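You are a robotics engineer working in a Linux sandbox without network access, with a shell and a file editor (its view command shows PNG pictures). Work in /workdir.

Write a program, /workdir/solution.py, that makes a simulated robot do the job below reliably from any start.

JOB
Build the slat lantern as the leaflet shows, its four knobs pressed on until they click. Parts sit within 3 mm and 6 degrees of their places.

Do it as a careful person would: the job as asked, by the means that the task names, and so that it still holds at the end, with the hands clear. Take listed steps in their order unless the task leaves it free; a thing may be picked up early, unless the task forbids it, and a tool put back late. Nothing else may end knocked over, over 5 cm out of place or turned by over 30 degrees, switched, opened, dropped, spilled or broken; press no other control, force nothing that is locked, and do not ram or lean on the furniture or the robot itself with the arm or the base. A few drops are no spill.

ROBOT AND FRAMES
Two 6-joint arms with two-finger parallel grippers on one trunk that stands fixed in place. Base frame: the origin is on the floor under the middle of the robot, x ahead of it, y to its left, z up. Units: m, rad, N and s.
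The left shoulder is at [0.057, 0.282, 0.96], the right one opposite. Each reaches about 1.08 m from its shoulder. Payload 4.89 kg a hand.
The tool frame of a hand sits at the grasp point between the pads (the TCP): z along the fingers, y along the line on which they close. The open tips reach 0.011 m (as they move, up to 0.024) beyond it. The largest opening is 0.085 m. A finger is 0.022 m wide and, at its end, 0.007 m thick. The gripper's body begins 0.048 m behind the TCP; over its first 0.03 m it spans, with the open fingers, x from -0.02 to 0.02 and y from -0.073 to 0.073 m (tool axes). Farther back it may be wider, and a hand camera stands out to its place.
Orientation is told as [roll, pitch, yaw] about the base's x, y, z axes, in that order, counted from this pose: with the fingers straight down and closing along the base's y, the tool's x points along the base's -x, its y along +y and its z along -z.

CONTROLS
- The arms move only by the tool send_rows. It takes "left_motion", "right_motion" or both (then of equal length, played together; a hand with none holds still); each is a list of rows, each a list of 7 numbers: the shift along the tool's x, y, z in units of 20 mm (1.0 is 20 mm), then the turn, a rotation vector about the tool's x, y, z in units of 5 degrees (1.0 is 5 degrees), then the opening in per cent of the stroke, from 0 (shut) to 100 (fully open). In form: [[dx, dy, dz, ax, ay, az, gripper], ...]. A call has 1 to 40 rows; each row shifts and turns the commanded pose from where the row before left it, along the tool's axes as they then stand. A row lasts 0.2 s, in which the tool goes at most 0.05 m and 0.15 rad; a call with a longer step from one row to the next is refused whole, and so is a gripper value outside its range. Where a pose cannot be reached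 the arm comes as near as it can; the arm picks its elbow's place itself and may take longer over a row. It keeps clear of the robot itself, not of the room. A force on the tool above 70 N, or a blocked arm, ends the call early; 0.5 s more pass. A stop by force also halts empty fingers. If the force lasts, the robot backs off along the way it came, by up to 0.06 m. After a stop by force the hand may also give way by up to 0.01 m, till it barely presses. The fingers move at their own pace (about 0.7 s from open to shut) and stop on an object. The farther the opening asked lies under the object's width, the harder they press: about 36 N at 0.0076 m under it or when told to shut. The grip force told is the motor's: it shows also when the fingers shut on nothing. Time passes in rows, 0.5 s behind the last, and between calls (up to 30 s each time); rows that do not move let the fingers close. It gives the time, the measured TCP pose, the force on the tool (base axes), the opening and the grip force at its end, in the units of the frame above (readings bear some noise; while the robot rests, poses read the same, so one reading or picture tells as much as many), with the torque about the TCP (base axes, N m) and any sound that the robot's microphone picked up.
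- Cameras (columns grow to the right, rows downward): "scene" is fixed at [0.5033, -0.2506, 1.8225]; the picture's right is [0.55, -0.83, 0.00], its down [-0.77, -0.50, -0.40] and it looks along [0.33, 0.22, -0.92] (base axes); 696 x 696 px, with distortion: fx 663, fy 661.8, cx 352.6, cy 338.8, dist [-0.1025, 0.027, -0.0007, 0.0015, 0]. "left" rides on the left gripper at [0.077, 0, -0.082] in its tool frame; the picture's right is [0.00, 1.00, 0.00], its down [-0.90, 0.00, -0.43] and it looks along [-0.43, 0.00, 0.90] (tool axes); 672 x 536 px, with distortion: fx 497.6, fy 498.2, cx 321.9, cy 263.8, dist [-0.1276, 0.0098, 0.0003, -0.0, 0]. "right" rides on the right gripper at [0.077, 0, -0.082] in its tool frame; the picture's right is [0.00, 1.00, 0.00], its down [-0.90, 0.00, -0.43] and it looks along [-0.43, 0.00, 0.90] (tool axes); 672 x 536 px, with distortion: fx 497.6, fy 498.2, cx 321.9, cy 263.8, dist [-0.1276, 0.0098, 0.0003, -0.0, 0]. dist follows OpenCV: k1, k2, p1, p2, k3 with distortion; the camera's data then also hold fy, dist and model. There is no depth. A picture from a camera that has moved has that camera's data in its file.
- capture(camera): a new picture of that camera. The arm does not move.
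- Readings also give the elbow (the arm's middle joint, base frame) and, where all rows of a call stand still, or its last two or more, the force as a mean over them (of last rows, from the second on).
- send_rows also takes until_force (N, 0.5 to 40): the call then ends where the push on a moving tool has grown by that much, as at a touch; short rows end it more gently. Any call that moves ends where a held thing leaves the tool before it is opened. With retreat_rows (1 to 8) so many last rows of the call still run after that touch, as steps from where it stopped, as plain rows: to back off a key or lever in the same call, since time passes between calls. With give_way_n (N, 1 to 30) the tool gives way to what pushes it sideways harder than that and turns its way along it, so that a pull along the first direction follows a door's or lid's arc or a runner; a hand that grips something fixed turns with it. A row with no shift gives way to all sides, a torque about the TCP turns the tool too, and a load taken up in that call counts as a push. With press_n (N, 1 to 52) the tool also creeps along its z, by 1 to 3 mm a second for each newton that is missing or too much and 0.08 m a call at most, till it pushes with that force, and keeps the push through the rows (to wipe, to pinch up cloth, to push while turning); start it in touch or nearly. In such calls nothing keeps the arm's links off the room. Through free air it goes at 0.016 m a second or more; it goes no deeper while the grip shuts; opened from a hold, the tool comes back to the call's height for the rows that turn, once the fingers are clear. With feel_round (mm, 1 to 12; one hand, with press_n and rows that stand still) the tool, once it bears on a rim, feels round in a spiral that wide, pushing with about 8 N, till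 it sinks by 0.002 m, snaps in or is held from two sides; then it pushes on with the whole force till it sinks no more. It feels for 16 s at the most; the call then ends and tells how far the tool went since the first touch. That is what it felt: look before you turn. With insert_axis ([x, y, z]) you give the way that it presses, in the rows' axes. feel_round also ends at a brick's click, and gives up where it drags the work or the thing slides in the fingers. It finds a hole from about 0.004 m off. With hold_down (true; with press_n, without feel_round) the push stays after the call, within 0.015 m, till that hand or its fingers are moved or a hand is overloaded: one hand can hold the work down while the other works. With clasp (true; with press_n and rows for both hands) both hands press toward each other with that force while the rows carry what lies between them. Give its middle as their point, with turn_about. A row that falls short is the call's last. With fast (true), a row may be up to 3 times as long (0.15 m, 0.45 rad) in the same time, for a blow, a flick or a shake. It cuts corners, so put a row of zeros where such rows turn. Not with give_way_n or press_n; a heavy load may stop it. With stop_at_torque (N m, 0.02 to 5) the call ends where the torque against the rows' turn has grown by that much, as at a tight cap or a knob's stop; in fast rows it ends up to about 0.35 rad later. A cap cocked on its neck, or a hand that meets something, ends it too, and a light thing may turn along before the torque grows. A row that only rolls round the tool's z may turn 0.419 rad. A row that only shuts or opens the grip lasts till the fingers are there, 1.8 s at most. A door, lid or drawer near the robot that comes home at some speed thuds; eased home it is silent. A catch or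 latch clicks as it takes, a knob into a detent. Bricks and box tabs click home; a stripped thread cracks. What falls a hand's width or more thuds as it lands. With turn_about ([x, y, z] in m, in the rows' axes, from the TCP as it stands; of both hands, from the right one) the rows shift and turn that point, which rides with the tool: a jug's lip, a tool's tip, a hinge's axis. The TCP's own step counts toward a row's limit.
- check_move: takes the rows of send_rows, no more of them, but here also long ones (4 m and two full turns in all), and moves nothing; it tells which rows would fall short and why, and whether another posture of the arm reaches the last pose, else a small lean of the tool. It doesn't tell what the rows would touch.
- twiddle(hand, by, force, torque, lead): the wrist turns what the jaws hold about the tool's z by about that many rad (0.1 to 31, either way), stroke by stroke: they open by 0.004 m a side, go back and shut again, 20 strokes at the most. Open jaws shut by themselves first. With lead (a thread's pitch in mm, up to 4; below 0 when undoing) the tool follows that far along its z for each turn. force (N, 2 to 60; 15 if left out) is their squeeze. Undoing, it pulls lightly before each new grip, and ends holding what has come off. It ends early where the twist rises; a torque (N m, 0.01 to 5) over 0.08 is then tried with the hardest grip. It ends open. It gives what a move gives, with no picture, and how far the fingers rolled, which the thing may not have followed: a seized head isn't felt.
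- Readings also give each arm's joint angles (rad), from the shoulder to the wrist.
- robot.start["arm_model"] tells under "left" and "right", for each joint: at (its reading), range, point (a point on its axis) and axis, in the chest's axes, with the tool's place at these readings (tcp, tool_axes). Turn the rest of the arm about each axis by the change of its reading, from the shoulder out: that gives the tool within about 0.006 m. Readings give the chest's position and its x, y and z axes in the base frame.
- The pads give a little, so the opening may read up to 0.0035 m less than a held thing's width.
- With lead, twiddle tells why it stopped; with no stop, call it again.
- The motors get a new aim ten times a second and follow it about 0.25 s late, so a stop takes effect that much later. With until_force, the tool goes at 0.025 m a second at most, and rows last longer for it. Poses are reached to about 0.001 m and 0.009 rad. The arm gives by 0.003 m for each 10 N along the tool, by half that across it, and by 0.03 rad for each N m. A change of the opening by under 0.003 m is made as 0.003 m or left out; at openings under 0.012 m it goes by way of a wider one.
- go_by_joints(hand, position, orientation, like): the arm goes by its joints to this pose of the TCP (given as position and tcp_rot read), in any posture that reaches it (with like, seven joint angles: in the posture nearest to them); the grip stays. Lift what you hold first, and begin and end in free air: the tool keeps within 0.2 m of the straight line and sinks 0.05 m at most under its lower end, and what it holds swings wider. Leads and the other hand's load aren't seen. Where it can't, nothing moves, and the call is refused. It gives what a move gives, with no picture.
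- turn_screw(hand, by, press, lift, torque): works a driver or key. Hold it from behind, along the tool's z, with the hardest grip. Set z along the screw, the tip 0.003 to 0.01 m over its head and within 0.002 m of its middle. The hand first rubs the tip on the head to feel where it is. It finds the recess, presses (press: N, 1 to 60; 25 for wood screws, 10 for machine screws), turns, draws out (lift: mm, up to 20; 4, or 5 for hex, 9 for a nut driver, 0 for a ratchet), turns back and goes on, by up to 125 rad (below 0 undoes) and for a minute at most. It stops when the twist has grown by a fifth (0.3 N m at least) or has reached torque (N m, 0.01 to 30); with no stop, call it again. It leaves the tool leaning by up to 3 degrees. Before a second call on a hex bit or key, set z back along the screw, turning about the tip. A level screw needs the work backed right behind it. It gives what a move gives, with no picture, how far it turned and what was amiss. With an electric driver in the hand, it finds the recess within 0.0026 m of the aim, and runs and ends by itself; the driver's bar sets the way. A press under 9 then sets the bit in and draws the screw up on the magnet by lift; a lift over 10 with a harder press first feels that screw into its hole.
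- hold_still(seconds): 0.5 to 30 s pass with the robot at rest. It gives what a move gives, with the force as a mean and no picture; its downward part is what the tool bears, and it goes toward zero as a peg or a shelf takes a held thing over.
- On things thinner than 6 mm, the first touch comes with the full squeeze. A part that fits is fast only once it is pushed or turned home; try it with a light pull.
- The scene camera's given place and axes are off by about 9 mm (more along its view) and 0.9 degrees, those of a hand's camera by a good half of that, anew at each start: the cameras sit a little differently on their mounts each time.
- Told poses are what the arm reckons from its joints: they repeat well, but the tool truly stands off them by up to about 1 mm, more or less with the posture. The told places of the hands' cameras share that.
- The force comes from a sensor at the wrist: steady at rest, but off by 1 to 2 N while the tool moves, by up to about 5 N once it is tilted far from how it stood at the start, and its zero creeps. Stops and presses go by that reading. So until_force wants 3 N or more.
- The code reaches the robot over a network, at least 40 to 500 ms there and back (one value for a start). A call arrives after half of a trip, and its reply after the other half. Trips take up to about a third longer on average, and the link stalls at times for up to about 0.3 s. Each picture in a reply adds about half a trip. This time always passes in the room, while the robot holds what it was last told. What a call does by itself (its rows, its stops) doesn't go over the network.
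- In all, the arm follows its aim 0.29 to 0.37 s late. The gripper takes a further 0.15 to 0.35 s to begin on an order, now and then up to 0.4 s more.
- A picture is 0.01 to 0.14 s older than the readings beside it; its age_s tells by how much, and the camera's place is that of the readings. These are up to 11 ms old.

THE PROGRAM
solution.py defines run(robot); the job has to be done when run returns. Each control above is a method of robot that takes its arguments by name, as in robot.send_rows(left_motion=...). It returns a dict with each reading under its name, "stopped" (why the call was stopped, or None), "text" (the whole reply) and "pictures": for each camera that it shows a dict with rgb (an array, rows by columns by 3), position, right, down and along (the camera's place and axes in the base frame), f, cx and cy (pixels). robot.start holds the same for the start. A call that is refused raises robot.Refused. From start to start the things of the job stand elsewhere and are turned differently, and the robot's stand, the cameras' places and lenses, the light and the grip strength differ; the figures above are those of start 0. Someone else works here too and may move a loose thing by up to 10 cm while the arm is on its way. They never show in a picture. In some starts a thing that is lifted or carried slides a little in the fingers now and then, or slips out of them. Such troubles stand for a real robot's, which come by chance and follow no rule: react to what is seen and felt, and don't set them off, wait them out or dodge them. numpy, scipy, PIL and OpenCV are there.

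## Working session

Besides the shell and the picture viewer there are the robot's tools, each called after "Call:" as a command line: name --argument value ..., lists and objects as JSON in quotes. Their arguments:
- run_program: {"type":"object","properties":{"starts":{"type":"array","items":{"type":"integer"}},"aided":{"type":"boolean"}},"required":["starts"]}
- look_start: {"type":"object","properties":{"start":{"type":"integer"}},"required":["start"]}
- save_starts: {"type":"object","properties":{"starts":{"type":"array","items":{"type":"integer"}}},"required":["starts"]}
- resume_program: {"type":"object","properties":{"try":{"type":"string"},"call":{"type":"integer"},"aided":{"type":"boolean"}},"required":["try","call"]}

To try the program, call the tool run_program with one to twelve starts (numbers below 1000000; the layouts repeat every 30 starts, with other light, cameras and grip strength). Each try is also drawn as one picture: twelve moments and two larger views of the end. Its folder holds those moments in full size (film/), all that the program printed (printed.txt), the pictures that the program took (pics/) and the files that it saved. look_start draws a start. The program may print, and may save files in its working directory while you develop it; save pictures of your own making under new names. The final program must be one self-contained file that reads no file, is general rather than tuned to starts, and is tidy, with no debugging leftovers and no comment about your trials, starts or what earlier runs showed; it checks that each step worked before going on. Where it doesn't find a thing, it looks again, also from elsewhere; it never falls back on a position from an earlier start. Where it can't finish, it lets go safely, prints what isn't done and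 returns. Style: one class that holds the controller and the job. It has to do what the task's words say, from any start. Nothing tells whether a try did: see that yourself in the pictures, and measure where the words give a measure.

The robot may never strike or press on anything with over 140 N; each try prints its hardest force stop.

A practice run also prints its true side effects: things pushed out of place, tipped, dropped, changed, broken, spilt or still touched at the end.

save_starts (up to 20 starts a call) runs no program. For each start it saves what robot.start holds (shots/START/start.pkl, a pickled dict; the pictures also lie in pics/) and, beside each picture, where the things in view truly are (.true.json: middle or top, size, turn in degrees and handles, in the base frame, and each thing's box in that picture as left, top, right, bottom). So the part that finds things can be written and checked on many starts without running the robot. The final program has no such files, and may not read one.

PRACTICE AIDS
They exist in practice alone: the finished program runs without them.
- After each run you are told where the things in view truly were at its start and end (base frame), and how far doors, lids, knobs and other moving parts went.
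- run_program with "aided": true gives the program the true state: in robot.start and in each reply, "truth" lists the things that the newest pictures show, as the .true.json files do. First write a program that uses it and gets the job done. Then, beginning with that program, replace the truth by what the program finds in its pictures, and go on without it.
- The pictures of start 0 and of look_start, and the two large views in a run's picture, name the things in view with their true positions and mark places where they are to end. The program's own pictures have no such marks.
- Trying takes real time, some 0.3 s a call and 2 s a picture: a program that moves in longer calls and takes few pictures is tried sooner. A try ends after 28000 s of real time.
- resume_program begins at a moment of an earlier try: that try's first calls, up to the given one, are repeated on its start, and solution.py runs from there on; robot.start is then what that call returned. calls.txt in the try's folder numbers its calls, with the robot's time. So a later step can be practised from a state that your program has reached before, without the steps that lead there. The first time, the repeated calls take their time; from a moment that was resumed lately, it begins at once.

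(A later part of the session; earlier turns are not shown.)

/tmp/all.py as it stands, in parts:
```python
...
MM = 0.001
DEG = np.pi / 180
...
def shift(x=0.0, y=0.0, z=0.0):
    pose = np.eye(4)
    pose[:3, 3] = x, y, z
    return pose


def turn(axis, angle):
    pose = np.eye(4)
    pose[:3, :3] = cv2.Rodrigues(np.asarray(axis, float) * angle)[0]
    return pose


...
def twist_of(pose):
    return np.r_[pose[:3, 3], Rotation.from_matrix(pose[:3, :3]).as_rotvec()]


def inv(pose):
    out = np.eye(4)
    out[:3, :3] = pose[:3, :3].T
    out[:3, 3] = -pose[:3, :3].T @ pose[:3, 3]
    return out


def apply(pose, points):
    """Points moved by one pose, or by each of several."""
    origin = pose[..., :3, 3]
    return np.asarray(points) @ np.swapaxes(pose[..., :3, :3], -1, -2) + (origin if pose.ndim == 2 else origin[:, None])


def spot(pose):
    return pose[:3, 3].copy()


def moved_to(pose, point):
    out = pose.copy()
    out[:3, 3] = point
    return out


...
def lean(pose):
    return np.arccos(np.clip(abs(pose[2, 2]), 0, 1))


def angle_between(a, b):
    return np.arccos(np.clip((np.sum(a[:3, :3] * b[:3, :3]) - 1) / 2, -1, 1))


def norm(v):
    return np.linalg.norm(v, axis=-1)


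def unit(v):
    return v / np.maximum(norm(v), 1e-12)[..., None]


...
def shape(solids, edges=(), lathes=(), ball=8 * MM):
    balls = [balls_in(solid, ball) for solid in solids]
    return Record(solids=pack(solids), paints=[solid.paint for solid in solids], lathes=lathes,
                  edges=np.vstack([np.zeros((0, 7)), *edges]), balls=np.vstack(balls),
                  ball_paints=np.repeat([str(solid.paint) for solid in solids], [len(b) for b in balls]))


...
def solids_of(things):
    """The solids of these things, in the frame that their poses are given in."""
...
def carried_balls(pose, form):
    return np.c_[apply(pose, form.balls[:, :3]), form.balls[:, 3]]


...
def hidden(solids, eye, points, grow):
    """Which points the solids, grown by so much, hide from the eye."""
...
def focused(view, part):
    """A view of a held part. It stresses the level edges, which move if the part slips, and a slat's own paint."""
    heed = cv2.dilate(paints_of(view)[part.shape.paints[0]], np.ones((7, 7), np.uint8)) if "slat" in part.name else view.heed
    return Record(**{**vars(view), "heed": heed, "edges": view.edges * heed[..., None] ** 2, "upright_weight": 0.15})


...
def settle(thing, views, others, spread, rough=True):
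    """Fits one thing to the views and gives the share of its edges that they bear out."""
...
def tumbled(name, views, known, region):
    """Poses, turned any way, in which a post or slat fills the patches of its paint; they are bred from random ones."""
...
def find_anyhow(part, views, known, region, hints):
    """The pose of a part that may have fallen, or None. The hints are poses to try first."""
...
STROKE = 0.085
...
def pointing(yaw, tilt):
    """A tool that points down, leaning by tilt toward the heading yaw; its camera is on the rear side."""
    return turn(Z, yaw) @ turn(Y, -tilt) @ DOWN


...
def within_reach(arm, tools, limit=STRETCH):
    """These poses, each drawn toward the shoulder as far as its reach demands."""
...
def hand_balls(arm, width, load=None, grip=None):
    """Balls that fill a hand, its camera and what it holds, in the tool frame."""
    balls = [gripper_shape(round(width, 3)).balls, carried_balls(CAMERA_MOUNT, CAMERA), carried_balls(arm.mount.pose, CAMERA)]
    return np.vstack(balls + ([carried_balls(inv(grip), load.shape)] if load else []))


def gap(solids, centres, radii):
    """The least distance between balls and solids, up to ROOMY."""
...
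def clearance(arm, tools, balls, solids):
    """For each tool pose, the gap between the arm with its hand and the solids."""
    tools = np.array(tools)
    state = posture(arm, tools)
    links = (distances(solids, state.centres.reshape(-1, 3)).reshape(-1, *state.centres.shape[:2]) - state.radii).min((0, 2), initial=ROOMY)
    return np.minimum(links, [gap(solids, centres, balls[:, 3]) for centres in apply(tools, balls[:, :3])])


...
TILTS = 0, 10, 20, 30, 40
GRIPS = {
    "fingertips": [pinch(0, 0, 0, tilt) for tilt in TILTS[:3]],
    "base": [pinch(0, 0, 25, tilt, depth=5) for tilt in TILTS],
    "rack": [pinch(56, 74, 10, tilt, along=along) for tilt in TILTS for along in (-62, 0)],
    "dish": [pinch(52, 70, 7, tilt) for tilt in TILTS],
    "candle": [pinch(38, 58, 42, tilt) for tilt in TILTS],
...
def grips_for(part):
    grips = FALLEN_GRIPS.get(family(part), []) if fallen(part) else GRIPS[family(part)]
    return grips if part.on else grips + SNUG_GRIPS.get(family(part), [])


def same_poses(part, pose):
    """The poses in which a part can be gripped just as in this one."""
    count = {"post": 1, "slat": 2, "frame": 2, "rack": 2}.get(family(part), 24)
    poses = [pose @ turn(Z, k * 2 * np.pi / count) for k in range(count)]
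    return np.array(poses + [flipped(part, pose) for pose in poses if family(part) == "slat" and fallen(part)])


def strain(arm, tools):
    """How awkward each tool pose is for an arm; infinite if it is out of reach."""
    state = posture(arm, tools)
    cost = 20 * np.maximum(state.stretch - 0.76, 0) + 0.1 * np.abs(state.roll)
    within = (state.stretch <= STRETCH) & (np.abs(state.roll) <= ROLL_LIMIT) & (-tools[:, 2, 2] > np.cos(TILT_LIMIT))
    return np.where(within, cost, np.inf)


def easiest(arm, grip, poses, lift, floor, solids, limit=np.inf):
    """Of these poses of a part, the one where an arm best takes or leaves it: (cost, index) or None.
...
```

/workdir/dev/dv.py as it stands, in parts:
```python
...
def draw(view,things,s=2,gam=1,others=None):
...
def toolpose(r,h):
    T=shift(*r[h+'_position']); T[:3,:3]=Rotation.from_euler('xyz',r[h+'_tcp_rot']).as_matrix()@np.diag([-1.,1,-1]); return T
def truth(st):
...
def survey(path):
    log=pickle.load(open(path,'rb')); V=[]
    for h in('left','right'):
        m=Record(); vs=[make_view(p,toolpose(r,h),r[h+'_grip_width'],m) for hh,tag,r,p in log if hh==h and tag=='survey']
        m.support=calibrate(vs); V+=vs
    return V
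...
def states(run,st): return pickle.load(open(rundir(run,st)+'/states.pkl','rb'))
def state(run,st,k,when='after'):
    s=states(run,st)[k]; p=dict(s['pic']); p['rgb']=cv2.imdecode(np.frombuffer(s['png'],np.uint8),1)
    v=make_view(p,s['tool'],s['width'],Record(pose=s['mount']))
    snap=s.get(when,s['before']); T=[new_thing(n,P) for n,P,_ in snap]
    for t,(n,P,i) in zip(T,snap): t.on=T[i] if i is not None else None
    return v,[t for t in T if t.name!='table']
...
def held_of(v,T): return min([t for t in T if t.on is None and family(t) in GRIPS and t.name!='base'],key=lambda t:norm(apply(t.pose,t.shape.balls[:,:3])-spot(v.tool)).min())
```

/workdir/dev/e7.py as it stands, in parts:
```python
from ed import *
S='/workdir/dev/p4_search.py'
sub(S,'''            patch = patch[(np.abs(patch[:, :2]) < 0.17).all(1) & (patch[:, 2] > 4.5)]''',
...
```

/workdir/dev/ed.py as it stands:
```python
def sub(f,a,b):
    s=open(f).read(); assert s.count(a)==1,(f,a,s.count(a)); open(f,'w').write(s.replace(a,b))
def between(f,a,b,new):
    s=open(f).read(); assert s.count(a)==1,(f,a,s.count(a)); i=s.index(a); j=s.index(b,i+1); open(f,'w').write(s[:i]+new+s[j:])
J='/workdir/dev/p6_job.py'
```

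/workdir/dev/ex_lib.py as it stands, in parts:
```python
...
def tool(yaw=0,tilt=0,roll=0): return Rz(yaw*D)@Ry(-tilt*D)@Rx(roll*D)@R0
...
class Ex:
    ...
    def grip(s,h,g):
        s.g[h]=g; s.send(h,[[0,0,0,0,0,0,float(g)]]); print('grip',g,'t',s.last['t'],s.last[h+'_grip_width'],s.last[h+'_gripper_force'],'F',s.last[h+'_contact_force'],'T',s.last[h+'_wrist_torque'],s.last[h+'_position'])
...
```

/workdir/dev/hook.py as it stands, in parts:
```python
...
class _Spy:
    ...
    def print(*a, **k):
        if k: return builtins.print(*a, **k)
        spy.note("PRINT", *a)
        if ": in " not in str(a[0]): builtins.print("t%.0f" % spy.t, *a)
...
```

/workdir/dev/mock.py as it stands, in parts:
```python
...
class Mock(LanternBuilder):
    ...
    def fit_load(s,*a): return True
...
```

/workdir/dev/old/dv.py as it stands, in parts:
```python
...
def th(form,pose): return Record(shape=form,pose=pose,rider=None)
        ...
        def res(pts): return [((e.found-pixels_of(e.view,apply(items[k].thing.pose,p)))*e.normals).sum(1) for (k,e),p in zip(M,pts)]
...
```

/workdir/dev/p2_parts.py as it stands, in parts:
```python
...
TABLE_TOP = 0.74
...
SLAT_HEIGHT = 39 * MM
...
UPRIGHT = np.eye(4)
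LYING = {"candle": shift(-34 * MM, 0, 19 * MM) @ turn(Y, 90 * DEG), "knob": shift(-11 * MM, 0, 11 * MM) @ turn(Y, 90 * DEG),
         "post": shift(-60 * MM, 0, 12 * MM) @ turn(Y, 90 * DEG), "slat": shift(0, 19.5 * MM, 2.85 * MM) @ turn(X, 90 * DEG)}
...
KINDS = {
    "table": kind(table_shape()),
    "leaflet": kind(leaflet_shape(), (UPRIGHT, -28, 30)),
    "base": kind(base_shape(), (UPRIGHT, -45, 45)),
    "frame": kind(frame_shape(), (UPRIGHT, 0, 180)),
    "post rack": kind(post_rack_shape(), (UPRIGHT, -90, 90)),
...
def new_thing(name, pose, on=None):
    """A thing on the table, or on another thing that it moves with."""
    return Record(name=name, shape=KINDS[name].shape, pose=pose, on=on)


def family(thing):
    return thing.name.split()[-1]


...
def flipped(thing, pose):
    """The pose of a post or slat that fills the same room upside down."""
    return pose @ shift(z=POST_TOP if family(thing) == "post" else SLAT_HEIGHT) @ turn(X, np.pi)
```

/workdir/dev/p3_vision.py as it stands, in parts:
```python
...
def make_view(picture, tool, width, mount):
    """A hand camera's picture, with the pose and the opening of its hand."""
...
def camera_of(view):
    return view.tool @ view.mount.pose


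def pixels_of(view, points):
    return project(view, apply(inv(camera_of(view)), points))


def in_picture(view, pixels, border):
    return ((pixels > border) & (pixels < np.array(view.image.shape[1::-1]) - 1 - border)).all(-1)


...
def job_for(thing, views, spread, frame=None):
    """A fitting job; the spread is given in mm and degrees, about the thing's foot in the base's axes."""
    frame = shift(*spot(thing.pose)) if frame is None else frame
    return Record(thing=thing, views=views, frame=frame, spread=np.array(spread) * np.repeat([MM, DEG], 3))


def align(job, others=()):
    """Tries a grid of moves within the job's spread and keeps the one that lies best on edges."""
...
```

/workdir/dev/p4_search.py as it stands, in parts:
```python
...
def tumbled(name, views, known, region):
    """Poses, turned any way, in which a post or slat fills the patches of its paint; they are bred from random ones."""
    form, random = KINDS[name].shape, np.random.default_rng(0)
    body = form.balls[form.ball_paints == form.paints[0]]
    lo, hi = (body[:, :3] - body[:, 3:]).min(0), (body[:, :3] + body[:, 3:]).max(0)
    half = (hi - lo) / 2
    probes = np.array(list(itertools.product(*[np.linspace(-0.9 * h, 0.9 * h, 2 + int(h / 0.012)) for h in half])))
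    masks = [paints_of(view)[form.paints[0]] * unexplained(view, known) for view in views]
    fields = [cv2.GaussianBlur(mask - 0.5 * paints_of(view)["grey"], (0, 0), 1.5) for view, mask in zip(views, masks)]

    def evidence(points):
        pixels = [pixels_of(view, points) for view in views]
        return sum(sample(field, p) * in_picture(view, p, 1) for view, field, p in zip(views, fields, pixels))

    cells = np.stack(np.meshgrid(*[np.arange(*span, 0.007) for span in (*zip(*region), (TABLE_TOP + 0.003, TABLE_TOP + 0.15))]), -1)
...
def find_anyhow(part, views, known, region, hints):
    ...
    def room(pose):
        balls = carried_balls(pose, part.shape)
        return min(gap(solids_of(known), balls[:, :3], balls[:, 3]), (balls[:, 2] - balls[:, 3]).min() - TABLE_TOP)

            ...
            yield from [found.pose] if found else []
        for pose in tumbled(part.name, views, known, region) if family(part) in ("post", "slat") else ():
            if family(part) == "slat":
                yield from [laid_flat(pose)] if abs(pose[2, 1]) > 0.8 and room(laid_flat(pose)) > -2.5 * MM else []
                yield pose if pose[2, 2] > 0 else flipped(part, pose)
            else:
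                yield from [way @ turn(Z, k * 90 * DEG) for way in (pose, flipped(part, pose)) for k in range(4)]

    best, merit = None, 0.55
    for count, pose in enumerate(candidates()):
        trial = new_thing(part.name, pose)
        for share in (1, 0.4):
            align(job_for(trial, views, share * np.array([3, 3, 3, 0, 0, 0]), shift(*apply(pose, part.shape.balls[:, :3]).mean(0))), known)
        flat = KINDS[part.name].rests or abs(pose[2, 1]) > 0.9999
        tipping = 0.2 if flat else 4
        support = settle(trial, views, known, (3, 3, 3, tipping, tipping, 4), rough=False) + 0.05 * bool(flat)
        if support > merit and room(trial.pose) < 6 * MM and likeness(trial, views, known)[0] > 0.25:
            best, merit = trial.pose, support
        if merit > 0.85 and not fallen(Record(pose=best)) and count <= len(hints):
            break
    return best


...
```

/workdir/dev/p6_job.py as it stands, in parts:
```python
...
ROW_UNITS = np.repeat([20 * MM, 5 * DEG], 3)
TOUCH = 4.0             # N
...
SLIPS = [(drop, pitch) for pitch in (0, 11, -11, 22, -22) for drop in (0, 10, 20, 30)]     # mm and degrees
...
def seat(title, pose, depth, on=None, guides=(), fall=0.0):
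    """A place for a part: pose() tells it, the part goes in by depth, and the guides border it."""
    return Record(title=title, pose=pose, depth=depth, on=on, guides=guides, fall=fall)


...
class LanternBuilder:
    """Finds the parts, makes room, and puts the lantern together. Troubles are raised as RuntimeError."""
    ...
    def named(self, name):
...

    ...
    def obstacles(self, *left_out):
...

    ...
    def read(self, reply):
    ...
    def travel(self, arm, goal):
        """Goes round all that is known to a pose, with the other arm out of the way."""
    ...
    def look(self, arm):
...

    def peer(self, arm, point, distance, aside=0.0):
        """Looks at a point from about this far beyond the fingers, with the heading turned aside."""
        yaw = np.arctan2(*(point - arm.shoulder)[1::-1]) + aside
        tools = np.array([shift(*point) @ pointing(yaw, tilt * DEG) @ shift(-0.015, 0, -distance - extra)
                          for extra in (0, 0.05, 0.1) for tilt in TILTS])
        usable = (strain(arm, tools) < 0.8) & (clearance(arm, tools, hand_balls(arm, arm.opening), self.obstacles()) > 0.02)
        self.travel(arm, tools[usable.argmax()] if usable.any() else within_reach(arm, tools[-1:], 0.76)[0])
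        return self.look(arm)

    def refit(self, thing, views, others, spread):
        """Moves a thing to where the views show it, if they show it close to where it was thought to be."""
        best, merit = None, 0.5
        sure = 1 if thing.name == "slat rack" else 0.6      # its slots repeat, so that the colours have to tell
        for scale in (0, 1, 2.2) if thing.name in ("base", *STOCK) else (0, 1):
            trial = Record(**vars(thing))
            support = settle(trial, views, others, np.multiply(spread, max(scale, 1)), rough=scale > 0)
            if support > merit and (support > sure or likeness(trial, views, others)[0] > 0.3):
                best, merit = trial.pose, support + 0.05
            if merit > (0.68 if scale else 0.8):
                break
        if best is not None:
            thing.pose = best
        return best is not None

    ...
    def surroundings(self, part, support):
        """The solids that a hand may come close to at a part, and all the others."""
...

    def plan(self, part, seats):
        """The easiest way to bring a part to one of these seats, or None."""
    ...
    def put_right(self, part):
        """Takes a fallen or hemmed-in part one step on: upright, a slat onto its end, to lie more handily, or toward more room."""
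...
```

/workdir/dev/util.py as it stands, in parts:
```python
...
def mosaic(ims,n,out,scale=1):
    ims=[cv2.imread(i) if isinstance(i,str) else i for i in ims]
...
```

```bash
cd /workdir/dev; cat > t45.py <<'E'
from dv import *
def views_of(run,st,ks):
    V=[state(run,st,k,'before') for k in ks]; return [v for v,T in V],V[-1][1]
V0,T=views_of(18,79,(120,121,122))
real=min([t for t in T if t.name=='yellow slat' and t.on is None],key=lambda t:t.pose[2,3])
COLOR={'teal slat':(45,135,145),'red slat':(170,60,55),'corner post':(215,210,200),'door post':(120,85,70)}
def synth(name,pose,rng):
    out=[]
    for v in V0:
        S=3; big=cv2.resize(v.rgb,None,fx=S,fy=S,interpolation=cv2.INTER_LINEAR); eye=spot(camera_of(v)); th=new_thing(name,pose); faces=[]
        for P,h,r,c in zip(th.shape.solids.pose,th.shape.solids.half,th.shape.solids.round,th.shape.paints):
            W=pose@P
            for ax in range(3):
                for s in(-1,1):
                    n=W[:3,ax]*s; ctr=spot(W)+n*h[ax]
                    if n@(eye-ctr)<=0: continue
                    a,b=[W[:3,i]*h[i] for i in range(3) if i!=ax]; q=[ctr+a+b,ctr+a-b,ctr-a-b,ctr-a+b]
                    pts=np.concatenate([np.linspace(q[i],q[(i+1)%4],8) for i in range(4)])
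                    col=np.array(COLOR[name] if c!='beech' else (205,160,105))*(0.72+0.28*(n@unit(np.array([.3,.2,1]))))
                    faces.append((norm(spot(W)-eye),pts,col))
        for d,pts,col in sorted(faces,key=lambda f:-f[0]):
            cv2.fillPoly(big,[np.round(((pixels_of(v,pts)+.5)*S-.5)*16).astype(np.int32)],col.tolist(),cv2.LINE_8,4)
        rgb=cv2.GaussianBlur(cv2.resize(big,v.rgb.shape[1::-1],interpolation=cv2.INTER_AREA),(0,0),.5)
        p=dict(rgb=np.clip(rgb+rng.normal(0,1,rgb.shape),0,255),f=v.focal[0],fy=v.focal[1],cx=v.centre[0],cy=v.centre[1],dist=v.dist)
        out.append(make_view(p,v.tool,.085,v.mount))
    return out
def err(part,a,b):
    best=9
    for q in ([b,b@turn(Z,np.pi),flipped(part,b),flipped(part,b)@turn(Z,np.pi)] if 'slat' in part.name else [b@turn(Z,k*np.pi/2) for k in range(4)]):
        best=min(best,norm(apply(a,part.shape.balls[:,:3])-apply(q,part.shape.balls[:,:3])).max())
    return best*1e3
if __name__=='__main__':
    rng=np.random.default_rng(1); known=[t for t in T if t is not real]; res=[]; t0=time.time()
    for i in range(int(sys.argv[1])):
        name=['teal slat','red slat','teal slat','corner post','red slat','door post'][i%6]
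        while 1:
            pose=turn(Z,rng.uniform(0,7))@turn(unit(np.r_[rng.normal(size=2),0]),rng.choice([rng.uniform(5,15),rng.uniform(15,60)])*DEG)@LYING[name.split()[1]]
            part=new_thing(name,pose); b=carried_balls(pose,part.shape)
            pose=shift(rng.uniform(.68,.8),rng.uniform(.3,.42),TABLE_TOP-(b[:,2]-b[:,3]).min())@pose; b=carried_balls(pose,part.shape)
            if gap(solids_of(T),b[:,:3],b[:,3])>.004 and all(in_picture(v,pixels_of(v,b[:,:3]),5).all() and not hidden(solids_of([v.gripper]),spot(camera_of(v)),b[:,:3],MM).any() for v in V0): break
        V=synth(name,pose,rng); c=np.array([.79,.36]); region=(c-.18,c+.18)
        e0=[min(err(part,p,pose),err(part,flipped(part,p),pose)) for p in tumbled(name,V,known,region)]
        got=find_anyhow(part,V,known,region,[])
        res.append('%s%.0f>%s'%(name[0],min(e0),'None' if got is None else '%.1f'%err(part,got,pose)))
    print(*res,'%.0fs'%(time.time()-t0))
    for ks in ((109,110,111),(120,121,122),(126,127,128),(102,103,104)):
        V,T=views_of(18,79,ks)
        part=min([t for t in T if t.name=='yellow slat' and t.on is None],key=lambda t:t.pose[2,3]); known=[t for t in T if t is not part]
        c=spot(part.pose)[:2]; got=find_anyhow(part,V,known,(c-.18,c+.18),[])
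        print(ks,None if got is None else (np.round(apply(got,SLAT_HEIGHT/2*Z)*1e3,1).tolist(),np.round(got[2,:3],2).tolist(),'%.2f'%settle(new_thing(part.name,got),V,known,(.1,)*6,False)))
E
OMP_NUM_THREADS=1 timeout 550 python t45.py 24
```

```text
t2>0.5 r2>0.4 t2>0.7 c1>165.0 r2>0.4 d8>0.2 t4>0.5 r3>0.5 t3>0.5 c7>None r3>0.4 d6>0.4 t2>0.4 r4>0.5 t4>0.5 c7>0.1 r2>0.5 d22>None t3>0.8 r9>0.7 t1>0.5 c7>0.1 r5>0.6 d3>0.5 155s
(109, 110, 111) None
(120, 121, 122) ([780.3, 342.2, 752.3], [0.0, 1.0, -0.0], '0.67')
(126, 127, 128) ([780.2, 342.3, 751.8], [0.0, 1.0, -0.0], '0.67')
(102, 103, 104) ([802.7, 375.5, 754.1], [0.0, 1.0, 0.0], '0.86')
```

```bash
cd /workdir/dev; python - <<'E'
from ed import *
sub('p4_search.py',"np.linspace(-0.9 * h, 0.9 * h, 2 + int(h / 0.012))","np.linspace(-0.9 * h, 0.9 * h, 2 + 2 * int(h / 0.016))")
sub('t45.py',"""        for d,pts,col in sorted(""","""        if 'slat' in name:
            s=np.sign(apply(inv(pose),eye)[1]); q=apply(pose,np.array([(-25,2.85*s,17.7),(25,2.85*s,17.7),(25,2.85*s,21.3),(-25,2.85*s,21.3)])*MM)
            faces.append((0,np.concatenate([np.linspace(q[i],q[(i+1)%4],8) for i in range(4)]),np.array([60,55,55.])))
        for d,pts,col in sorted(""")
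E
OMP_NUM_THREADS=1 timeout 550 python t45.py 24
```

```text
t3>0.5 r4>0.4 t4>0.8 c2>165.0 r1>0.4 d7>0.7 t2>0.5 r2>0.5 t4>0.5 c7>None r2>0.4 d3>0.4 t2>0.4 r2>0.5 t3>0.5 c6>0.1 r2>0.5 d20>None t3>0.8 r4>0.6 t1>0.5 c3>0.1 r3>0.6 d3>0.5 183s
(109, 110, 111) ([781.0, 342.6, 752.0], [-0.13, 0.97, 0.18], '0.84')
(120, 121, 122) ([780.3, 342.1, 752.7], [-0.08, 0.93, 0.36], '0.66')
(126, 127, 128) ([780.0, 342.3, 752.9], [0.1, -0.93, 0.36], '0.65')
(102, 103, 104) ([802.7, 375.5, 754.2], [-0.0, 1.0, -0.0], '0.86')
```

```bash
cd /workdir/dev; cat > t46.py <<'E'
from dv import *
def views_of(run,st,ks):
    V=[state(run,st,k,'before') for k in ks]; return [v for v,T in V],V[-1][1]
ims=[]
for ks in ((109,110,111),(120,121,122),(126,127,128)):
    V,T=views_of(18,79,ks)
    part=min([t for t in T if t.name=='yellow slat' and t.on is None],key=lambda t:t.pose[2,3]); known=[t for t in T if t is not part]
    c=spot(part.pose)[:2]; region=(c-.18,c+.18)
    print(ks)
    for pose in tumbled(part.name,V,known,region):
        trial=new_thing(part.name,pose); mid=lambda P:np.round(apply(P,SLAT_HEIGHT/2*Z)*1e3,1)
        out=[mid(pose),np.round(pose[2,:3],2)]
        for share in (1,.4): align(job_for(trial,V,share*np.array([3,3,3,12,3,3]),trial.pose@shift(z=.0195)),known)
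        for _ in range(2):
            s=settle(trial,V,known,(3,3,3,4,4,4),rough=False); out+=['%.2f'%s]
        print('  ',*out,mid(trial.pose),np.round(trial.pose[2,:3],2))
    if ks[0]==120:
        for v in V:
            im=draw(v,[trial],4,.8,known); p=(pixels_of(v,apply(trial.pose,.0195*Z)[None])[0]*4).astype(int); ims.append(im[p[1]-380:p[1]+380,p[0]-380:p[0]+380])
mosaic(ims,3,'../tmp/a.png',.65)
E
OMP_NUM_THREADS=1 python t46.py
```

```text
(109, 110, 111)
   [784.1 341.6 751.1] [ 0.04  0.92 -0.39] 0.84 0.84 [781.  342.5 751.9] [ 0.13  0.98 -0.17]
   [783.4 342.5 753.5] [-0.07  0.88  0.46] 0.84 0.84 [781.  342.5 751.9] [-0.13  0.98  0.17]
   [784.1 341.4 749.3] [ 0.   -0.92  0.38] 0.84 0.84 [781.  342.5 751.9] [ 0.13 -0.98  0.17]
(120, 121, 122)
   [783.  340.9 750.1] [ 0.    0.9  -0.43] 0.92 0.92 [780.5 342.5 751.2] [ 0.13  0.98 -0.18]
   [783.  340.7 750.2] [ 0.   -0.91 -0.42] 0.92 0.92 [780.5 342.5 751.2] [-0.13 -0.98 -0.18]
   [782.9 340.5 750.4] [-0.02 -0.91 -0.42] 0.92 0.92 [780.5 342.5 751.2] [-0.13 -0.98 -0.18]
(126, 127, 128)
   [782.5 341.2 750.4] [ 0.01 -0.9   0.43] 0.89 0.89 [780.4 342.6 750.9] [ 0.13 -0.98  0.17]
   [783.3 340.9 749.7] [ 0.01  0.92 -0.39] 0.89 0.89 [780.4 342.6 750.9] [ 0.13  0.98 -0.17]
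   [782.7 340.9 751.1] [-0.01  0.89  0.46] 0.89 0.89 [780.4 342.6 750.9] [-0.13  0.98  0.17]
```

View /workdir/tmp/a.png

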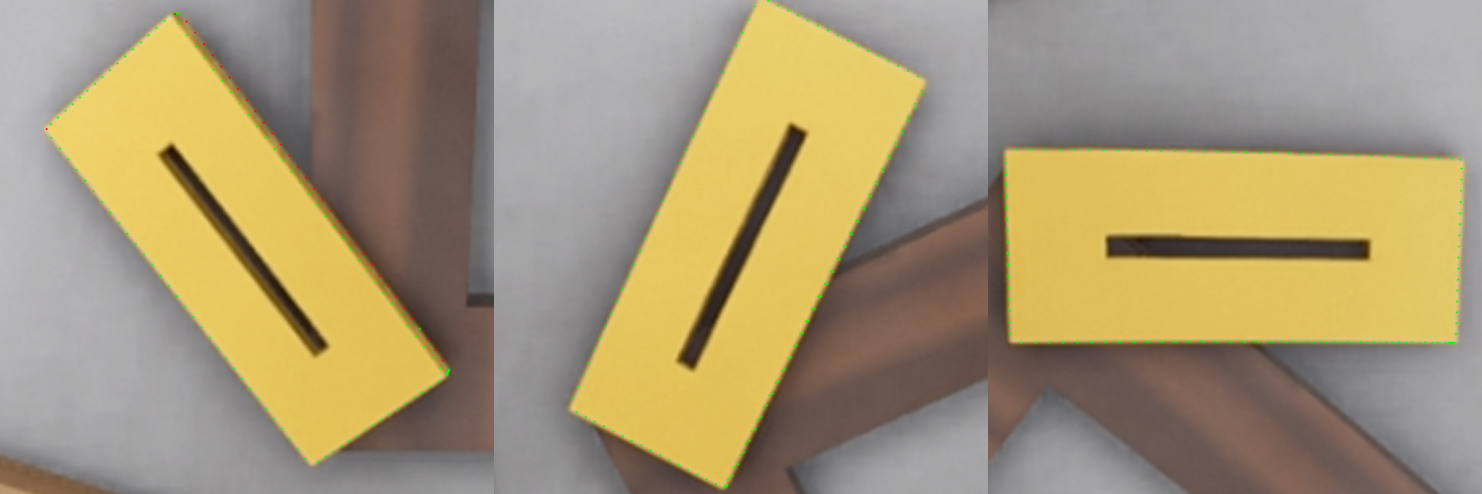

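```bash
cd /workdir/dev; python - <<'E'
from ed import *
between('p4_search.py',"""        trial = new_thing(part.name, pose)
        for share in (1, 0.4):""","        if support > merit and room(",'''        trial = new_thing(part.name, pose)
        flat = bool(KINDS[part.name].rests) or abs(pose[2, 1]) > 0.9999
        turning = np.zeros(3) if flat else np.where(extent == extent.max(), 12, 3)
        for share in (1, 0.4):
            align(job_for(trial, views, share * np.r_[3, 3, 3, turning], trial.pose @ shift(*middle)), known)
        tipping = 0.2 if flat else 4
        support = settle(trial, views, known, (3, 3, 3, tipping, tipping, 4), rough=False) + 0.05 * flat
''')
sub('p4_search.py',"""    best, merit = None, 0.55
""","""    middle, extent = part.shape.balls[:, :3].mean(0), np.ptp(part.shape.balls[:, :3], axis=0)
    best, merit = None, 0.55
""")
between(J,"    def peer(","    def refit(",'''    def peer(self, arm, point, distance, aside=0.0):
        """Looks at a point from about this far beyond the fingers, with the heading turned aside as far as there is room."""
        yaw = np.arctan2(*(point - arm.shoulder)[1::-1]) + aside
        balls, solids = hand_balls(arm, arm.opening), self.obstacles()
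        for swing in (0, 30, -30, 60, -60, 90, -90):
            tools = np.array([shift(*point) @ pointing(yaw + swing * DEG, tilt * DEG) @ shift(-0.015, 0, -distance - extra)
                              for extra in (0, 0.05, 0.1) for tilt in TILTS])
            tools = np.concatenate([tools, within_reach(arm, tools[-2:], 0.76)[::-1]])
            usable = (strain(arm, tools) < 0.8) & (clearance(arm, tools, balls, solids) > 0.02)
            if usable.any():
                self.travel(arm, tools[usable.argmax()])
                break
        return self.look(arm)

''')
E
cat > t47.py <<'E'
from dv import *
V=[state(18,79,k,'before') for k in (120,121,122)]; T=V[-1][1]; V=[v for v,_ in V]
part=min([t for t in T if t.name=='yellow slat' and t.on is None],key=lambda t:t.pose[2,3]); known=[t for t in T if t is not part]
c=spot(part.pose)[:2]; t=time.time(); part.pose=find_anyhow(part,V,known,(c-.18,c+.18),[]); print(np.round(part.pose[2],3),time.time()-t)
class R: 
    start={f'{h}_{k}':v for h in('left','right') for k,v in(('position',[.54,.36 if h=='left' else -.36,1.12]),('tcp_rot',[0,0,0]),('grip_width',.085))}
B=LanternBuilder(R); B.things=T; B.base=B.named('base')[0]; B.table=new_thing('table',states(18,79)[120]['before'][-1][1])
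B.carry=lambda part,seats:print('carry',(w:=B.plan(part,seats)).seat.title,w.cost,w.grip.width,w.grip.cost,lean(part.pose@w.start@w.grip.pose)/DEG)
B.nudge=lambda part:print('nudge')
B.put_right(part)
for g in grips_for(part):
    if g.width>.03:
        print(np.round(spot(g.pose)*1e3),[ (r:=easiest(a,g,same_poses(part,part.pose),.022,*B.surroundings(part,None))) and round(r[0],2) for a in B.arms])
E
OMP_NUM_THREADS=1 python t47.py;  OMP_NUM_THREADS=1 timeout 500 python t45.py 24
```

```text
[ 0.13 -0.97  0.18  0.75] 3.137162208557129
carry its rack 1.799753971922271 0.039 1.0 33.66246129736031
[-34.  22.  20.] [np.float64(1.03), None]
[34. 22. 20.] [np.float64(0.82), None]
[ 0. 22. 20.] [None, None]
[-24.  23.  20.] [np.float64(0.73), None]
[24. 23. 20.] [np.float64(0.73), None]
[-27.  22.  20.] [np.float64(0.79), None]
[-30.  21.  20.] [np.float64(0.87), None]
[30. 21. 20.] [np.float64(0.79), None]
[31. 19. 20.] [np.float64(1.19), None]
[33. 16. 20.] [None, None]
t3>0.5 r4>0.4 t4>0.7 c2>165.0 r1>0.4 d7>0.3 t2>0.5 r2>0.5 t4>0.5 c7>0.1 r2>0.4 d3>0.4 t2>0.4 r2>0.5 t3>0.5 c6>0.1 r2>0.4 d20>0.3 t3>0.8 r4>0.6 t1>0.5 c3>0.1 r3>0.5 d3>0.5 177s
(109, 110, 111) ([781.0, 342.5, 751.9], [-0.13, 0.98, 0.17], '0.84')
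(120, 121, 122) ([780.5, 342.5, 751.2], [0.13, -0.98, 0.18], '0.92')
(126, 127, 128) ([780.4, 342.6, 750.8], [0.13, -0.98, 0.17], '0.89')
(102, 103, 104) ([802.7, 375.5, 754.1], [-0.0, 1.0, -0.0], '0.85')
```

```bash
cd /workdir/dev; grep -n "for swing\|rolling\|extent" p*.py | cut -c1-150; sed -n '/def nudge/,/def bring(/p' p6_job.py; cat mock.py
```

```text
p4_search.py:247:    middle, extent = part.shape.balls[:, :3].mean(0), np.ptp(part.shape.balls[:, :3], axis=0)
p4_search.py:252:        turning = np.zeros(3) if flat else np.where(extent == extent.max(), 12, 3)
p6_job.py:154:        for swing in (0, 30, -30, 60, -60, 90, -90):
p6_job.py:202:            pivot, rolling, pitching = before @ shift(z=HANDLE), 1.5, 1
p6_job.py:205:            pivot, rolling, pitching = tool @ shift(z=0.01), 0, 0.1 if part.name == "knob" else 1
p6_job.py:209:            play = np.array([size ** 0.6, 0, size, size * rolling, size * pitching, 0])
    def nudge(self, part):
        """Pushes a part that can't be gripped toward more room, or else draws it there under the fingertips."""
        solids = solids_of(self.without(part))
        for move in nudges(part, solids, self.table):
            arm, tool = self.touch_for(part, move.point) or (None, None)
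            if arm:
                tools = np.array([shift(*share * move.stroke) @ tool for share in np.linspace(0, 1, 12)])
                if np.isfinite(strain(arm, tools)).all() and clearance(arm, tools, hand_balls(arm, 0), solids).min() > 1.5 * MM:
                    break
        else:
            raise RuntimeError(f"the {part.name} can't be taken up")
        arm.opening = 0
        self.travel(arm, raised(tool, 0.035))
        touched = self.glide(arm, raised(tool, -8 * MM if move.drawn else 0), 0.003, TOUCH)
        if touched and move.drawn:
            self.send(arm, [moved_to(arm.tool, spot(arm.tool) + spot(end) - spot(tool)) for end in tools], press_n=TOUCH)
        elif not touched:
            self.glide(arm, tools[-1], 0.004, force=2 * TOUCH)
        self.glide(arm, raised(arm.tool, BACK_OFF))
        self.review(part)
        self.locate(arm, part)

    def bring(self, part, seats):
from dv import *
import traceback,io,contextlib
import dv; dv.focused=lambda v,p:v
LY=pickle.load(open('layouts.pkl','rb'))
class Mock(LanternBuilder):
    def __init__(s,st):
        s.st=st; s.rows=0; s.log=[]; s.minc=1
        r={}
        for h,y in(('left',.36),('right',-.36)): r.update({h+'_position':[.54,y,1.12],h+'_tcp_rot':[0,0,0],h+'_grip_width':.085,h+'_contact_force':[0,0,0]})
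        LanternBuilder.__init__(s,Record(start=r))
        for a,m in zip(s.arms,LY[st][1]): a.mount.pose=m
    def survey(s):
        K=[new_thing(*k) for k in LY[s.st][0]]; s.table=K[0]; s.things=K[1:]; s.base,=s.named('base')
        for f in('post','slat'):
            for t in K:
                if family(t)==f: t.on=s.named(f+' rack')[0]
        P=sorted([t for t in K if family(t)=='post'],key=lambda t:t.pose[0,3])
        for p,a in zip(P,(0,90,-90,-90)): p.pose=moved_to(p.on.pose@turn(Z,a*DEG),spot(p.pose))
    def send(s,arm,tools,**o):
        T=np.array(tools); s.rows+=len(T)+4
        P=[arm.tool,*T]
        for a,b in zip(P,P[1:]): assert norm(spot(a)-spot(b))<0.0499 and angle_between(a,b)<0.1499,(norm(spot(a)-spot(b)),angle_between(a,b))
        st=posture(arm,T); assert st.stretch.max()<0.8085 and abs(st.roll).max()<2.95,(st.stretch.max(),st.roll)
        arm.tool=screw(twist_of(T[-1]))
        arm.width=arm.opening if not arm.load else GRIPS[family(arm.load)][0].width
        if arm.load: arm.load.pose=arm.tool@inv(arm.grip)
        s.clicked=s.clicked or 'press_n' in o
        return o.get('until_force') and arm.opening==0 and not arm.load and arm.tool[2,3]>.9
    def shut_on(s,arm,part,grip): arm.opening=0; arm.width=grip.width
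    def look(s,arm): s.rows+=1
    def read_grooves(s,*a): pass
    def review(s,*a): s.log.append('REVIEW')
    def refit(s,*a): return True
    def fit_load(s,*a): return True
    def take(s,way,part):
        s.log.append('%s%s%d%s'%(part.name[0]+family(part)[0],way.arm.name[0].upper(),way.grip.cost*40,'(%.1f)'%way.cost if way.cost>2.2 else '')+('*' if way.seat.on is None else '')); return LanternBuilder.take(s,way,part)
    def slide(s,root,offset,*a):
        if norm(offset)>0.012: s.log.append('[%s %d %d]'%(root.name[:4],*offset[:2]*1e3))
        return LanternBuilder.slide(s,root,offset,*a)
def one(st):
    m=Mock(st); t0=time.time(); err=''
    try:
        with contextlib.redirect_stdout(io.StringIO()): m.build()
    except Exception as e:
        err='FAIL '+repr(e)+str([f.name for f in traceback.extract_tb(e.__traceback__)][2:])
    short=[l for l in m.log if not(l[-2:] in('L0','R0'))]
    return '%d: %ds cpu %ds %s %s'%(st,m.rows*.2,time.time()-t0,' '.join(short),err),topmap([m.table]+m.things,str(st),300)
if __name__=='__main__':
    from multiprocessing import Pool
    ims=[]
    with Pool(2) as p:
        for s,im in p.imap(one,[int(a) for a in sys.argv[1:]] or range(30)): print(s,flush=True); ims.append(im)
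    mosaic(ims,5,'../tmp/a.png')
```

```bash
cd /workdir/dev; cat p1_geometry.py; grep -h -A1 "DRAG" ../runs/01[67]_*/printed.txt | cut -c1-80 | head -40; grep -h "nudge.*press_n\|drag.*press_n" ../runs/01[4-7]_*/trace.txt | cut -c1-170 | head
```

```text
"""Builds the slat lantern with two arms, guided by the hand cameras and by touch."""
import functools
import itertools
from types import SimpleNamespace as Record

import cv2
import numpy as np
from scipy.spatial.transform import Rotation

MM = 0.001
DEG = np.pi / 180
X, Y, Z = np.eye(3)


# ---------------------------------------------------------------- poses (4 x 4 matrices)

def shift(x=0.0, y=0.0, z=0.0):
    pose = np.eye(4)
    pose[:3, 3] = x, y, z
    return pose


def turn(axis, angle):
    pose = np.eye(4)
    pose[:3, :3] = cv2.Rodrigues(np.asarray(axis, float) * angle)[0]
    return pose


def screw(twist):
    """The pose of a shift (first three numbers) and a rotation vector (last three)."""
    return shift(*twist[:3]) @ turn(twist[3:], 1.0)


def twist_of(pose):
    return np.r_[pose[:3, 3], Rotation.from_matrix(pose[:3, :3]).as_rotvec()]


def inv(pose):
    out = np.eye(4)
    out[:3, :3] = pose[:3, :3].T
    out[:3, 3] = -pose[:3, :3].T @ pose[:3, 3]
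    return out


def apply(pose, points):
    """Points moved by one pose, or by each of several."""
    origin = pose[..., :3, 3]
    return np.asarray(points) @ np.swapaxes(pose[..., :3, :3], -1, -2) + (origin if pose.ndim == 2 else origin[:, None])


def spot(pose):
    return pose[:3, 3].copy()


def moved_to(pose, point):
    out = pose.copy()
    out[:3, 3] = point
    return out


def raised(pose, height):
    return shift(z=height) @ pose


def heading(pose):
    return np.arctan2(pose[1, 0], pose[0, 0])


def lean(pose):
    return np.arccos(np.clip(abs(pose[2, 2]), 0, 1))


def angle_between(a, b):
    return np.arccos(np.clip((np.sum(a[:3, :3] * b[:3, :3]) - 1) / 2, -1, 1))


def norm(v):
    return np.linalg.norm(v, axis=-1)


def unit(v):
    return v / np.maximum(norm(v), 1e-12)[..., None]


# ---------------------------------------------------------------- shapes
# A shape has solids (boxes and cylinders) and balls that fill them, for hiding and clearance;
# edges (points with tangents); and lathes (round surfaces, whose outline depends on the eye).

def box(x, y, z, paint=None, pose=np.eye(4)):
    lo, hi = np.sort(np.array([x, y, z], float)).T * MM
    return Record(pose=pose @ shift(*(lo + hi) / 2), half=(hi - lo) / 2, round=False, paint=paint)


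def rod(radius, z, paint=None, pose=np.eye(4)):
    half = np.array([radius, radius, (z[1] - z[0]) / 2]) * MM
    return Record(pose=pose @ shift(z=(z[0] + z[1]) / 2 * MM), half=half, round=True, paint=paint)


def line(a, b, step=4.0, weight=1.0, trim=0.8):
    """Edge samples [point, tangent, weight] between two points given in mm."""
    a, b = np.array(a, float), np.array(b, float)
    length = norm(b - a)
    count = max(2, int(round(length / step)))
    along = trim + (np.arange(count) + 0.5) / count * (length - 2 * trim)
    tangent = (b - a) / length
    return np.c_[(a + along[:, None] * tangent) * MM, np.tile(tangent, (count, 1)), np.full(count, weight)]


def loop(corners, z, **options):
    return np.vstack([line((*a, z), (*b, z), **options) for a, b in zip(corners, np.roll(corners, -1, 0))])


def rectangle(half_x, half_y, x=0.0, y=0.0):
    return np.array([(-1, -1), (1, -1), (1, 1), (-1, 1)]) * (half_x, half_y) + (x, y)


def prism(corners, z, foot=0.3, **options):
    """The edges of an upright prism; those of its foot lie in shadow and count less."""
    uprights = [line((*c, z[0]), (*c, z[1]), **options) for c in corners]
    return np.vstack([loop(corners, z[1], **options), loop(corners, z[0], **{**options, "weight": foot}), *uprights])


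def circle(radius, z, x=0.0, y=0.0, count=40, weight=1.0, pose=np.eye(4)):
    a = (np.arange(count) + 0.5) * 2 * np.pi / count
    points = np.c_[x + radius * np.cos(a), y + radius * np.sin(a), np.full(count, z)] * MM
    return np.c_[apply(pose, points), np.c_[-np.sin(a), np.cos(a), 0 * a] @ pose[:3, :3].T, np.full(count, weight)]


def lathe(profile, step=2.0, pose=np.eye(4)):
    """A round surface from its profile, a list of (radius, height) in mm."""
    profile = np.array(profile, float)
    samples = np.vstack([line((a[0], 0, a[1]), (b[0], 0, b[1]), step, trim=0) for a, b in zip(profile, profile[1:])])
    normals = unit(np.diff(profile, axis=0))[:, ::-1] * (1, -1)
    return Record(pose=pose, r=samples[:, 0], z=samples[:, 2], dr=samples[:, 3], dz=samples[:, 5],
                  bends=[(circle(*bend), below, above) for bend, below, above in zip(profile[1:-1], normals, normals[1:])])


def balls_in(solid, largest):
    """Balls [centre, radius] that fill a solid's outer layer."""
    radius = min(solid.half.min(), largest)
    core = solid.half - radius
    axes = [np.linspace(-c, c, int(np.ceil(2 * c / max(1.7 * radius, 0.75 * largest) - 1e-6)) + 1) for c in core]
    centres = np.array(list(itertools.product(*axes)))
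    centres = centres[(np.abs(centres) > core - 1e-6).any(1)]
    if solid.round:
        centres[:, :2] = unit(centres[:, :2]) * np.abs(centres[:, :2]).max(1, keepdims=True)
    return np.c_[apply(solid.pose, centres), np.full(len(centres), radius)]


def shape(solids, edges=(), lathes=(), ball=8 * MM):
    balls = [balls_in(solid, ball) for solid in solids]
    return Record(solids=pack(solids), paints=[solid.paint for solid in solids], lathes=lathes,
                  edges=np.vstack([np.zeros((0, 7)), *edges]), balls=np.vstack(balls),
                  ball_paints=np.repeat([str(solid.paint) for solid in solids], [len(b) for b in balls]))


def pack(solids):
    return Record(pose=np.array([s.pose for s in solids]).reshape(-1, 4, 4),
                  half=np.array([s.half for s in solids]).reshape(-1, 3),
                  round=np.array([s.round for s in solids], bool))


def solids_of(things):
    """The solids of these things, in the frame that their poses are given in."""
    if not things:
        return pack([])
    return Record(pose=np.concatenate([t.pose @ t.shape.solids.pose for t in things]),
                  half=np.concatenate([t.shape.solids.half for t in things]),
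                  round=np.concatenate([t.shape.solids.round for t in things]))


def carried_balls(pose, form):
    return np.c_[apply(pose, form.balls[:, :3]), form.balls[:, 3]]


def moved_edges(pose, edges):
    return np.c_[apply(pose, edges[:, :3]), edges[:, 3:6] @ pose[:3, :3].T, edges[:, 6]]


def merged(things):
    """One shape for several things, in the frame of the first."""
    parts = [Record(shape=t.shape, pose=inv(things[0].pose) @ t.pose) for t in things]
    return Record(solids=solids_of(parts), paints=[paint for p in parts for paint in p.shape.paints],
                  lathes=[Record(**{**vars(surface), "pose": p.pose @ surface.pose}) for p in parts for surface in p.shape.lathes],
                  edges=np.vstack([moved_edges(p.pose, p.shape.edges) for p in parts]),
                  balls=np.vstack([carried_balls(p.pose, p.shape) for p in parts]),
                  ball_paints=np.concatenate([p.shape.ball_paints for p in parts]))


def local_points(solids, points):
    """Points in the frame of each solid: an array of solids by points by 3."""
    return (points[None] - solids.pose[:, None, :3, 3]) @ solids.pose[:, :3, :3]


def distances(solids, points):
    """Signed distances, solids by points."""
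    p = np.abs(local_points(solids, points))
    q = p - solids.half[:, None]
    q[solids.round, :, 0] = norm(p[solids.round, :, :2]) - solids.half[solids.round, None, 0]
    q[solids.round, :, 1] = -1
    return norm(np.maximum(q, 0)) + np.minimum(q.max(-1), 0)


def hidden(solids, eye, points, grow):
    """Which points the solids, grown by so much, hide from the eye."""
    if not len(solids.half) or not len(points):
        return np.zeros(len(points), bool)
    start = local_points(solids, eye[None])
    ray = local_points(solids, points) - start
    ray[np.abs(ray) < 1e-9] = 1e-9
    half = solids.half[:, None] + grow
    a, b = (-half - start) / ray, (half - start) / ray
    enter, leave = np.minimum(a, b).max(-1), np.maximum(a, b).min(-1)
    r = solids.round
    if r.any():
        s, d = start[r, :, :2], ray[r, :, :2]
        dd, sd = (d * d).sum(-1), (s * d).sum(-1)
        square = sd * sd - dd * ((s * s).sum(-1) - half[r, :, 0] ** 2)
        root = np.sqrt(np.maximum(square, 0))
        enter[r] = np.maximum(enter[r], np.where(square > 0, (-sd - root) / dd, np.inf))
        leave[r] = np.minimum(leave[r], (-sd + root) / dd)
    return ((enter < leave) & (leave > 0) & (enter < 1 - (max(grow, 0) * 3) / norm(points - eye))).any(0)


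def outline(form, eye):
    """The edge samples of a shape that can be seen from an eye given in its frame."""
    rows = [form.edges]
    for surface in form.lathes:
        e = apply(inv(surface.pose), eye)
        cosine = (surface.r + (e[2] - surface.z) * surface.dr / surface.dz) / max(norm(e[:2]), 1e-9)
        ok = np.abs(cosine) < 1
        r, z, dr, dz = surface.r[ok], surface.z[ok], surface.dr[ok], surface.dz[ok]
        found = []
        for side in (-1, 1):
            a = np.arctan2(e[1], e[0]) + side * np.arccos(cosine[ok])
            points = np.c_[r * np.cos(a), r * np.sin(a), z]
            tangents = unit(np.cross(np.c_[dz * np.cos(a), dz * np.sin(a), -dr], points - e))
            found.append(np.c_[points, tangents, np.ones(len(r))])
        for ring, below, above in surface.bends:
            sight = np.c_[((e - ring[:, :3])[:, :2] * unit(ring[:, :2])).sum(1), e[2] - ring[:, 2]]
            found.append(ring[(sight @ below) * (sight @ above) < 0])
        rows.append(moved_edges(surface.pose, np.vstack(found)))
    rows = np.vstack(rows)
    return rows[~hidden(form.solids, eye, rows[:, :3], -0.15 * MM)]
t548 DRAG door post
t548 the door post can't be taken up
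t548 DRAG door post
t548 the door post can't be taken up
t587 DRAG door post
t587 the door post can't be taken up
t613 DRAG door post
t613 FAILED door post the door post can't be taken up
--
t198 DRAG corner post
t232   moved [23. 18.  1.]
--
t80 DRAG yellow slat
t116   moved [-36.  43.   0.]
--
t307 DRAG corner post
t343   moved [ -2. -26.  -7.]
t343 DRAG corner post
t378   moved [ 6.  4. -3.]
t378 DRAG corner post
t410   moved [ -2.   1. -19.]
t410 DRAG corner post
t446   moved [28. -4.  1.]
t446 DRAG corner post
t483   moved [ 25. -17.   0.]
--
t366 DRAG teal slat
t425   moved [ 0.  2. -3.]
t425 DRAG teal slat
t456   moved [-38.  -9.   6.]
t456 DRAG teal slat
t456 the teal slat is out of reach
t456 DRAG teal slat
t456 the teal slat is out of reach
t486 DRAG teal slat
t486 the teal slat is out of reach
t508 DRAG teal slat
t508 FAILED teal slat the teal slat is out of reach
--
t201 DRAG corner post
111 t220 R bring/put_right/drag/drag rows 13 {'press_n': 4.0} p [814.8, -163.4, 787.5] F [-1.1, -1.2, 4.0] w 0.0  
42 t103 L bring/put_right/drag/drag rows 13 {'press_n': 4.0} p [723.1, 132.4, 786.4] F [0.3, -1.0, 3.4] w 0.0  
160 t330 R bring/put_right/drag/drag rows 13 {'press_n': 4.0} p [819.5, -397.4, 806.7] F [0.5, 0.3, -0.1] w 0.0  
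170 t365 R bring/put_right/drag/drag rows 13 {'press_n': 4.0} p [842.4, -397.5, 796.0] F [0.3, 0.4, -0.1] w 0.0  
189 t432 R bring/put_right/drag/drag rows 13 {'press_n': 4.0} p [848.6, -382.2, 787.4] F [-1.8, 0.2, 4.5] w 0.0  
199 t468 R bring/put_right/drag/drag rows 13 {'press_n': 4.0} p [873.2, -398.9, 787.4] F [-2.1, 2.1, 5.8] w 0.0  
199 t390 R bring/put_right/drag/drag rows 13 {'press_n': 4.0} p [711.2, 141.4, 789.0] F [0.2, -1.3, 1.2] w 0.0  
219 t444 R bring/put_right/drag/drag rows 13 {'press_n': 4.0} p [710.9, 143.0, 787.5] F [0.8, -2.3, 2.8] w 0.0  
102 t218 R bring/put_right/drag/drag rows 13 {'press_n': 4.0} p [701.8, -246.5, 800.3] F [-1.5, 0.0, 1.7] w 0.0  
248 t509 R bring/put_right/drag/drag rows 13 {'press_n': 4.0} p [767.2, -141.1, 788.4] F [1.8, -1.0, 4.0] w 0.0  
```

```bash
cd /workdir/dev; python - <<'E'
from ed import *
sub(J,"""            self.send(arm, [moved_to(arm.tool, spot(arm.tool) + spot(end) - spot(tool)) for end in tools], press_n=TOUCH)
""","""            shares = np.linspace(-0.4, 1, 20).clip(0, 1)
            self.send(arm, [shift(*share * move.stroke) @ arm.tool for share in shares], press_n=1.5 * TOUCH)
""")
E
cat > scen2.py <<'E'


ODDS = dict(dish=.4, candle=.4, frame=.35, slat=.16, post=.2, knob=.28)
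def scenario(b, spy):
    rng = np.random.default_rng(int(abs(b.left.tool[0, 3]) * 1e5) + int(spy.start["pictures"]["scene"]["rgb"].sum()) % 1000)
    send0 = b.send; done = []
    def send(arm, tools, **options):
        stack = [f.name for f in traceback.extract_stack()]
        part = arm.load
        if part and stack[-3:-1] == ["put", "travel"] and len(tools) > 6 and rng.random() < ODDS.get(family(part), 0) * (.3 if any(p is part for p in done) else 1):
            done.append(part)
            k = int(rng.integers(1, min(len(tools), 34) - 1)); poses = [arm.tool, *tools, *[tools[-1]] * 5][:k + 6]
            rows = [[*map(float, twist_of(inv(p) @ q) / ROW_UNITS), float(100 * (arm.width + .007) / STROKE) if k <= i < k + 3 else 0.] for i, (p, q) in enumerate(zip(poses, poses[1:]))]
            print("DROP", part.name, "row %d/%d" % (k, len(tools)), np.round(spot(tools[k]) * 1e3).tolist())
            b.read(spy.send_rows(**{arm.name + "_motion": rows}))
            b.read(spy.send_rows(**{arm.name + "_motion": [[0.] * 7]}))
            send0(arm, [arm.tool])
            print("  still held"); return b.travel(arm, tools[-1])
        return send0(arm, tools, **options)
    b.send = send
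E
cat > t48.py <<'E'
from dv import *
B=LanternBuilder.__new__(LanternBuilder); bad=0; n=0; worst=[]
for st in (84,86,85,81):
    for k,s in enumerate(states(18,st)):
        if s['stack'].endswith(('put/look','take/look')) and 'after' in s:
            v,T=state(18,st,k,'before'); _,A=state(18,st,k)
            part=held_of(v,T); i=[j for j,t in enumerate(T) if t is part][0]; B.things=T
            if np.allclose(A[i].pose,part.pose): continue
            grip=inv(part.pose)@v.tool
            pinch=min([Record(pose=q@g.pose) for g in GRIPS[family(part)] for q in same_poses(part,UPRIGHT)[:1]],key=lambda g:norm(spot(g.pose)-spot(grip))+.03*angle_between(g.pose,grip))
            if angle_between(pinch.pose,grip)>.3: pinch=Record(pose=grip)
            arm=Record(load=part,grip=grip,pinch=pinch,tool=v.tool)
            ok=B.fit_load(arm,[focused(v,part)],SLIPS[:1],0.47); n+=1
            worst.append((round(norm(spot(part.pose)-spot(A[i].pose))*1e3,2),st,k,part.name,ok))
print(n,sorted(worst)[::-1][:8],[w for w in worst if not w[-1]])
E
OMP_NUM_THREADS=1 python t48.py; OMP_NUM_THREADS=1 python mock.py | grep -c -v FAIL
```

```text
162 [(np.float64(5.27), 86, 119, 'teal slat', True), (np.float64(5.22), 86, 123, 'teal slat', True), (np.float64(5.22), 86, 121, 'teal slat', True), (np.float64(2.54), 86, 105, 'yellow slat', True), (np.float64(2.42), 85, 135, 'teal slat', True), (np.float64(2.21), 81, 56, 'door post', True), (np.float64(1.53), 84, 49, 'door post', True), (np.float64(0.62), 84, 81, 'yellow slat', True)] []
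30
```

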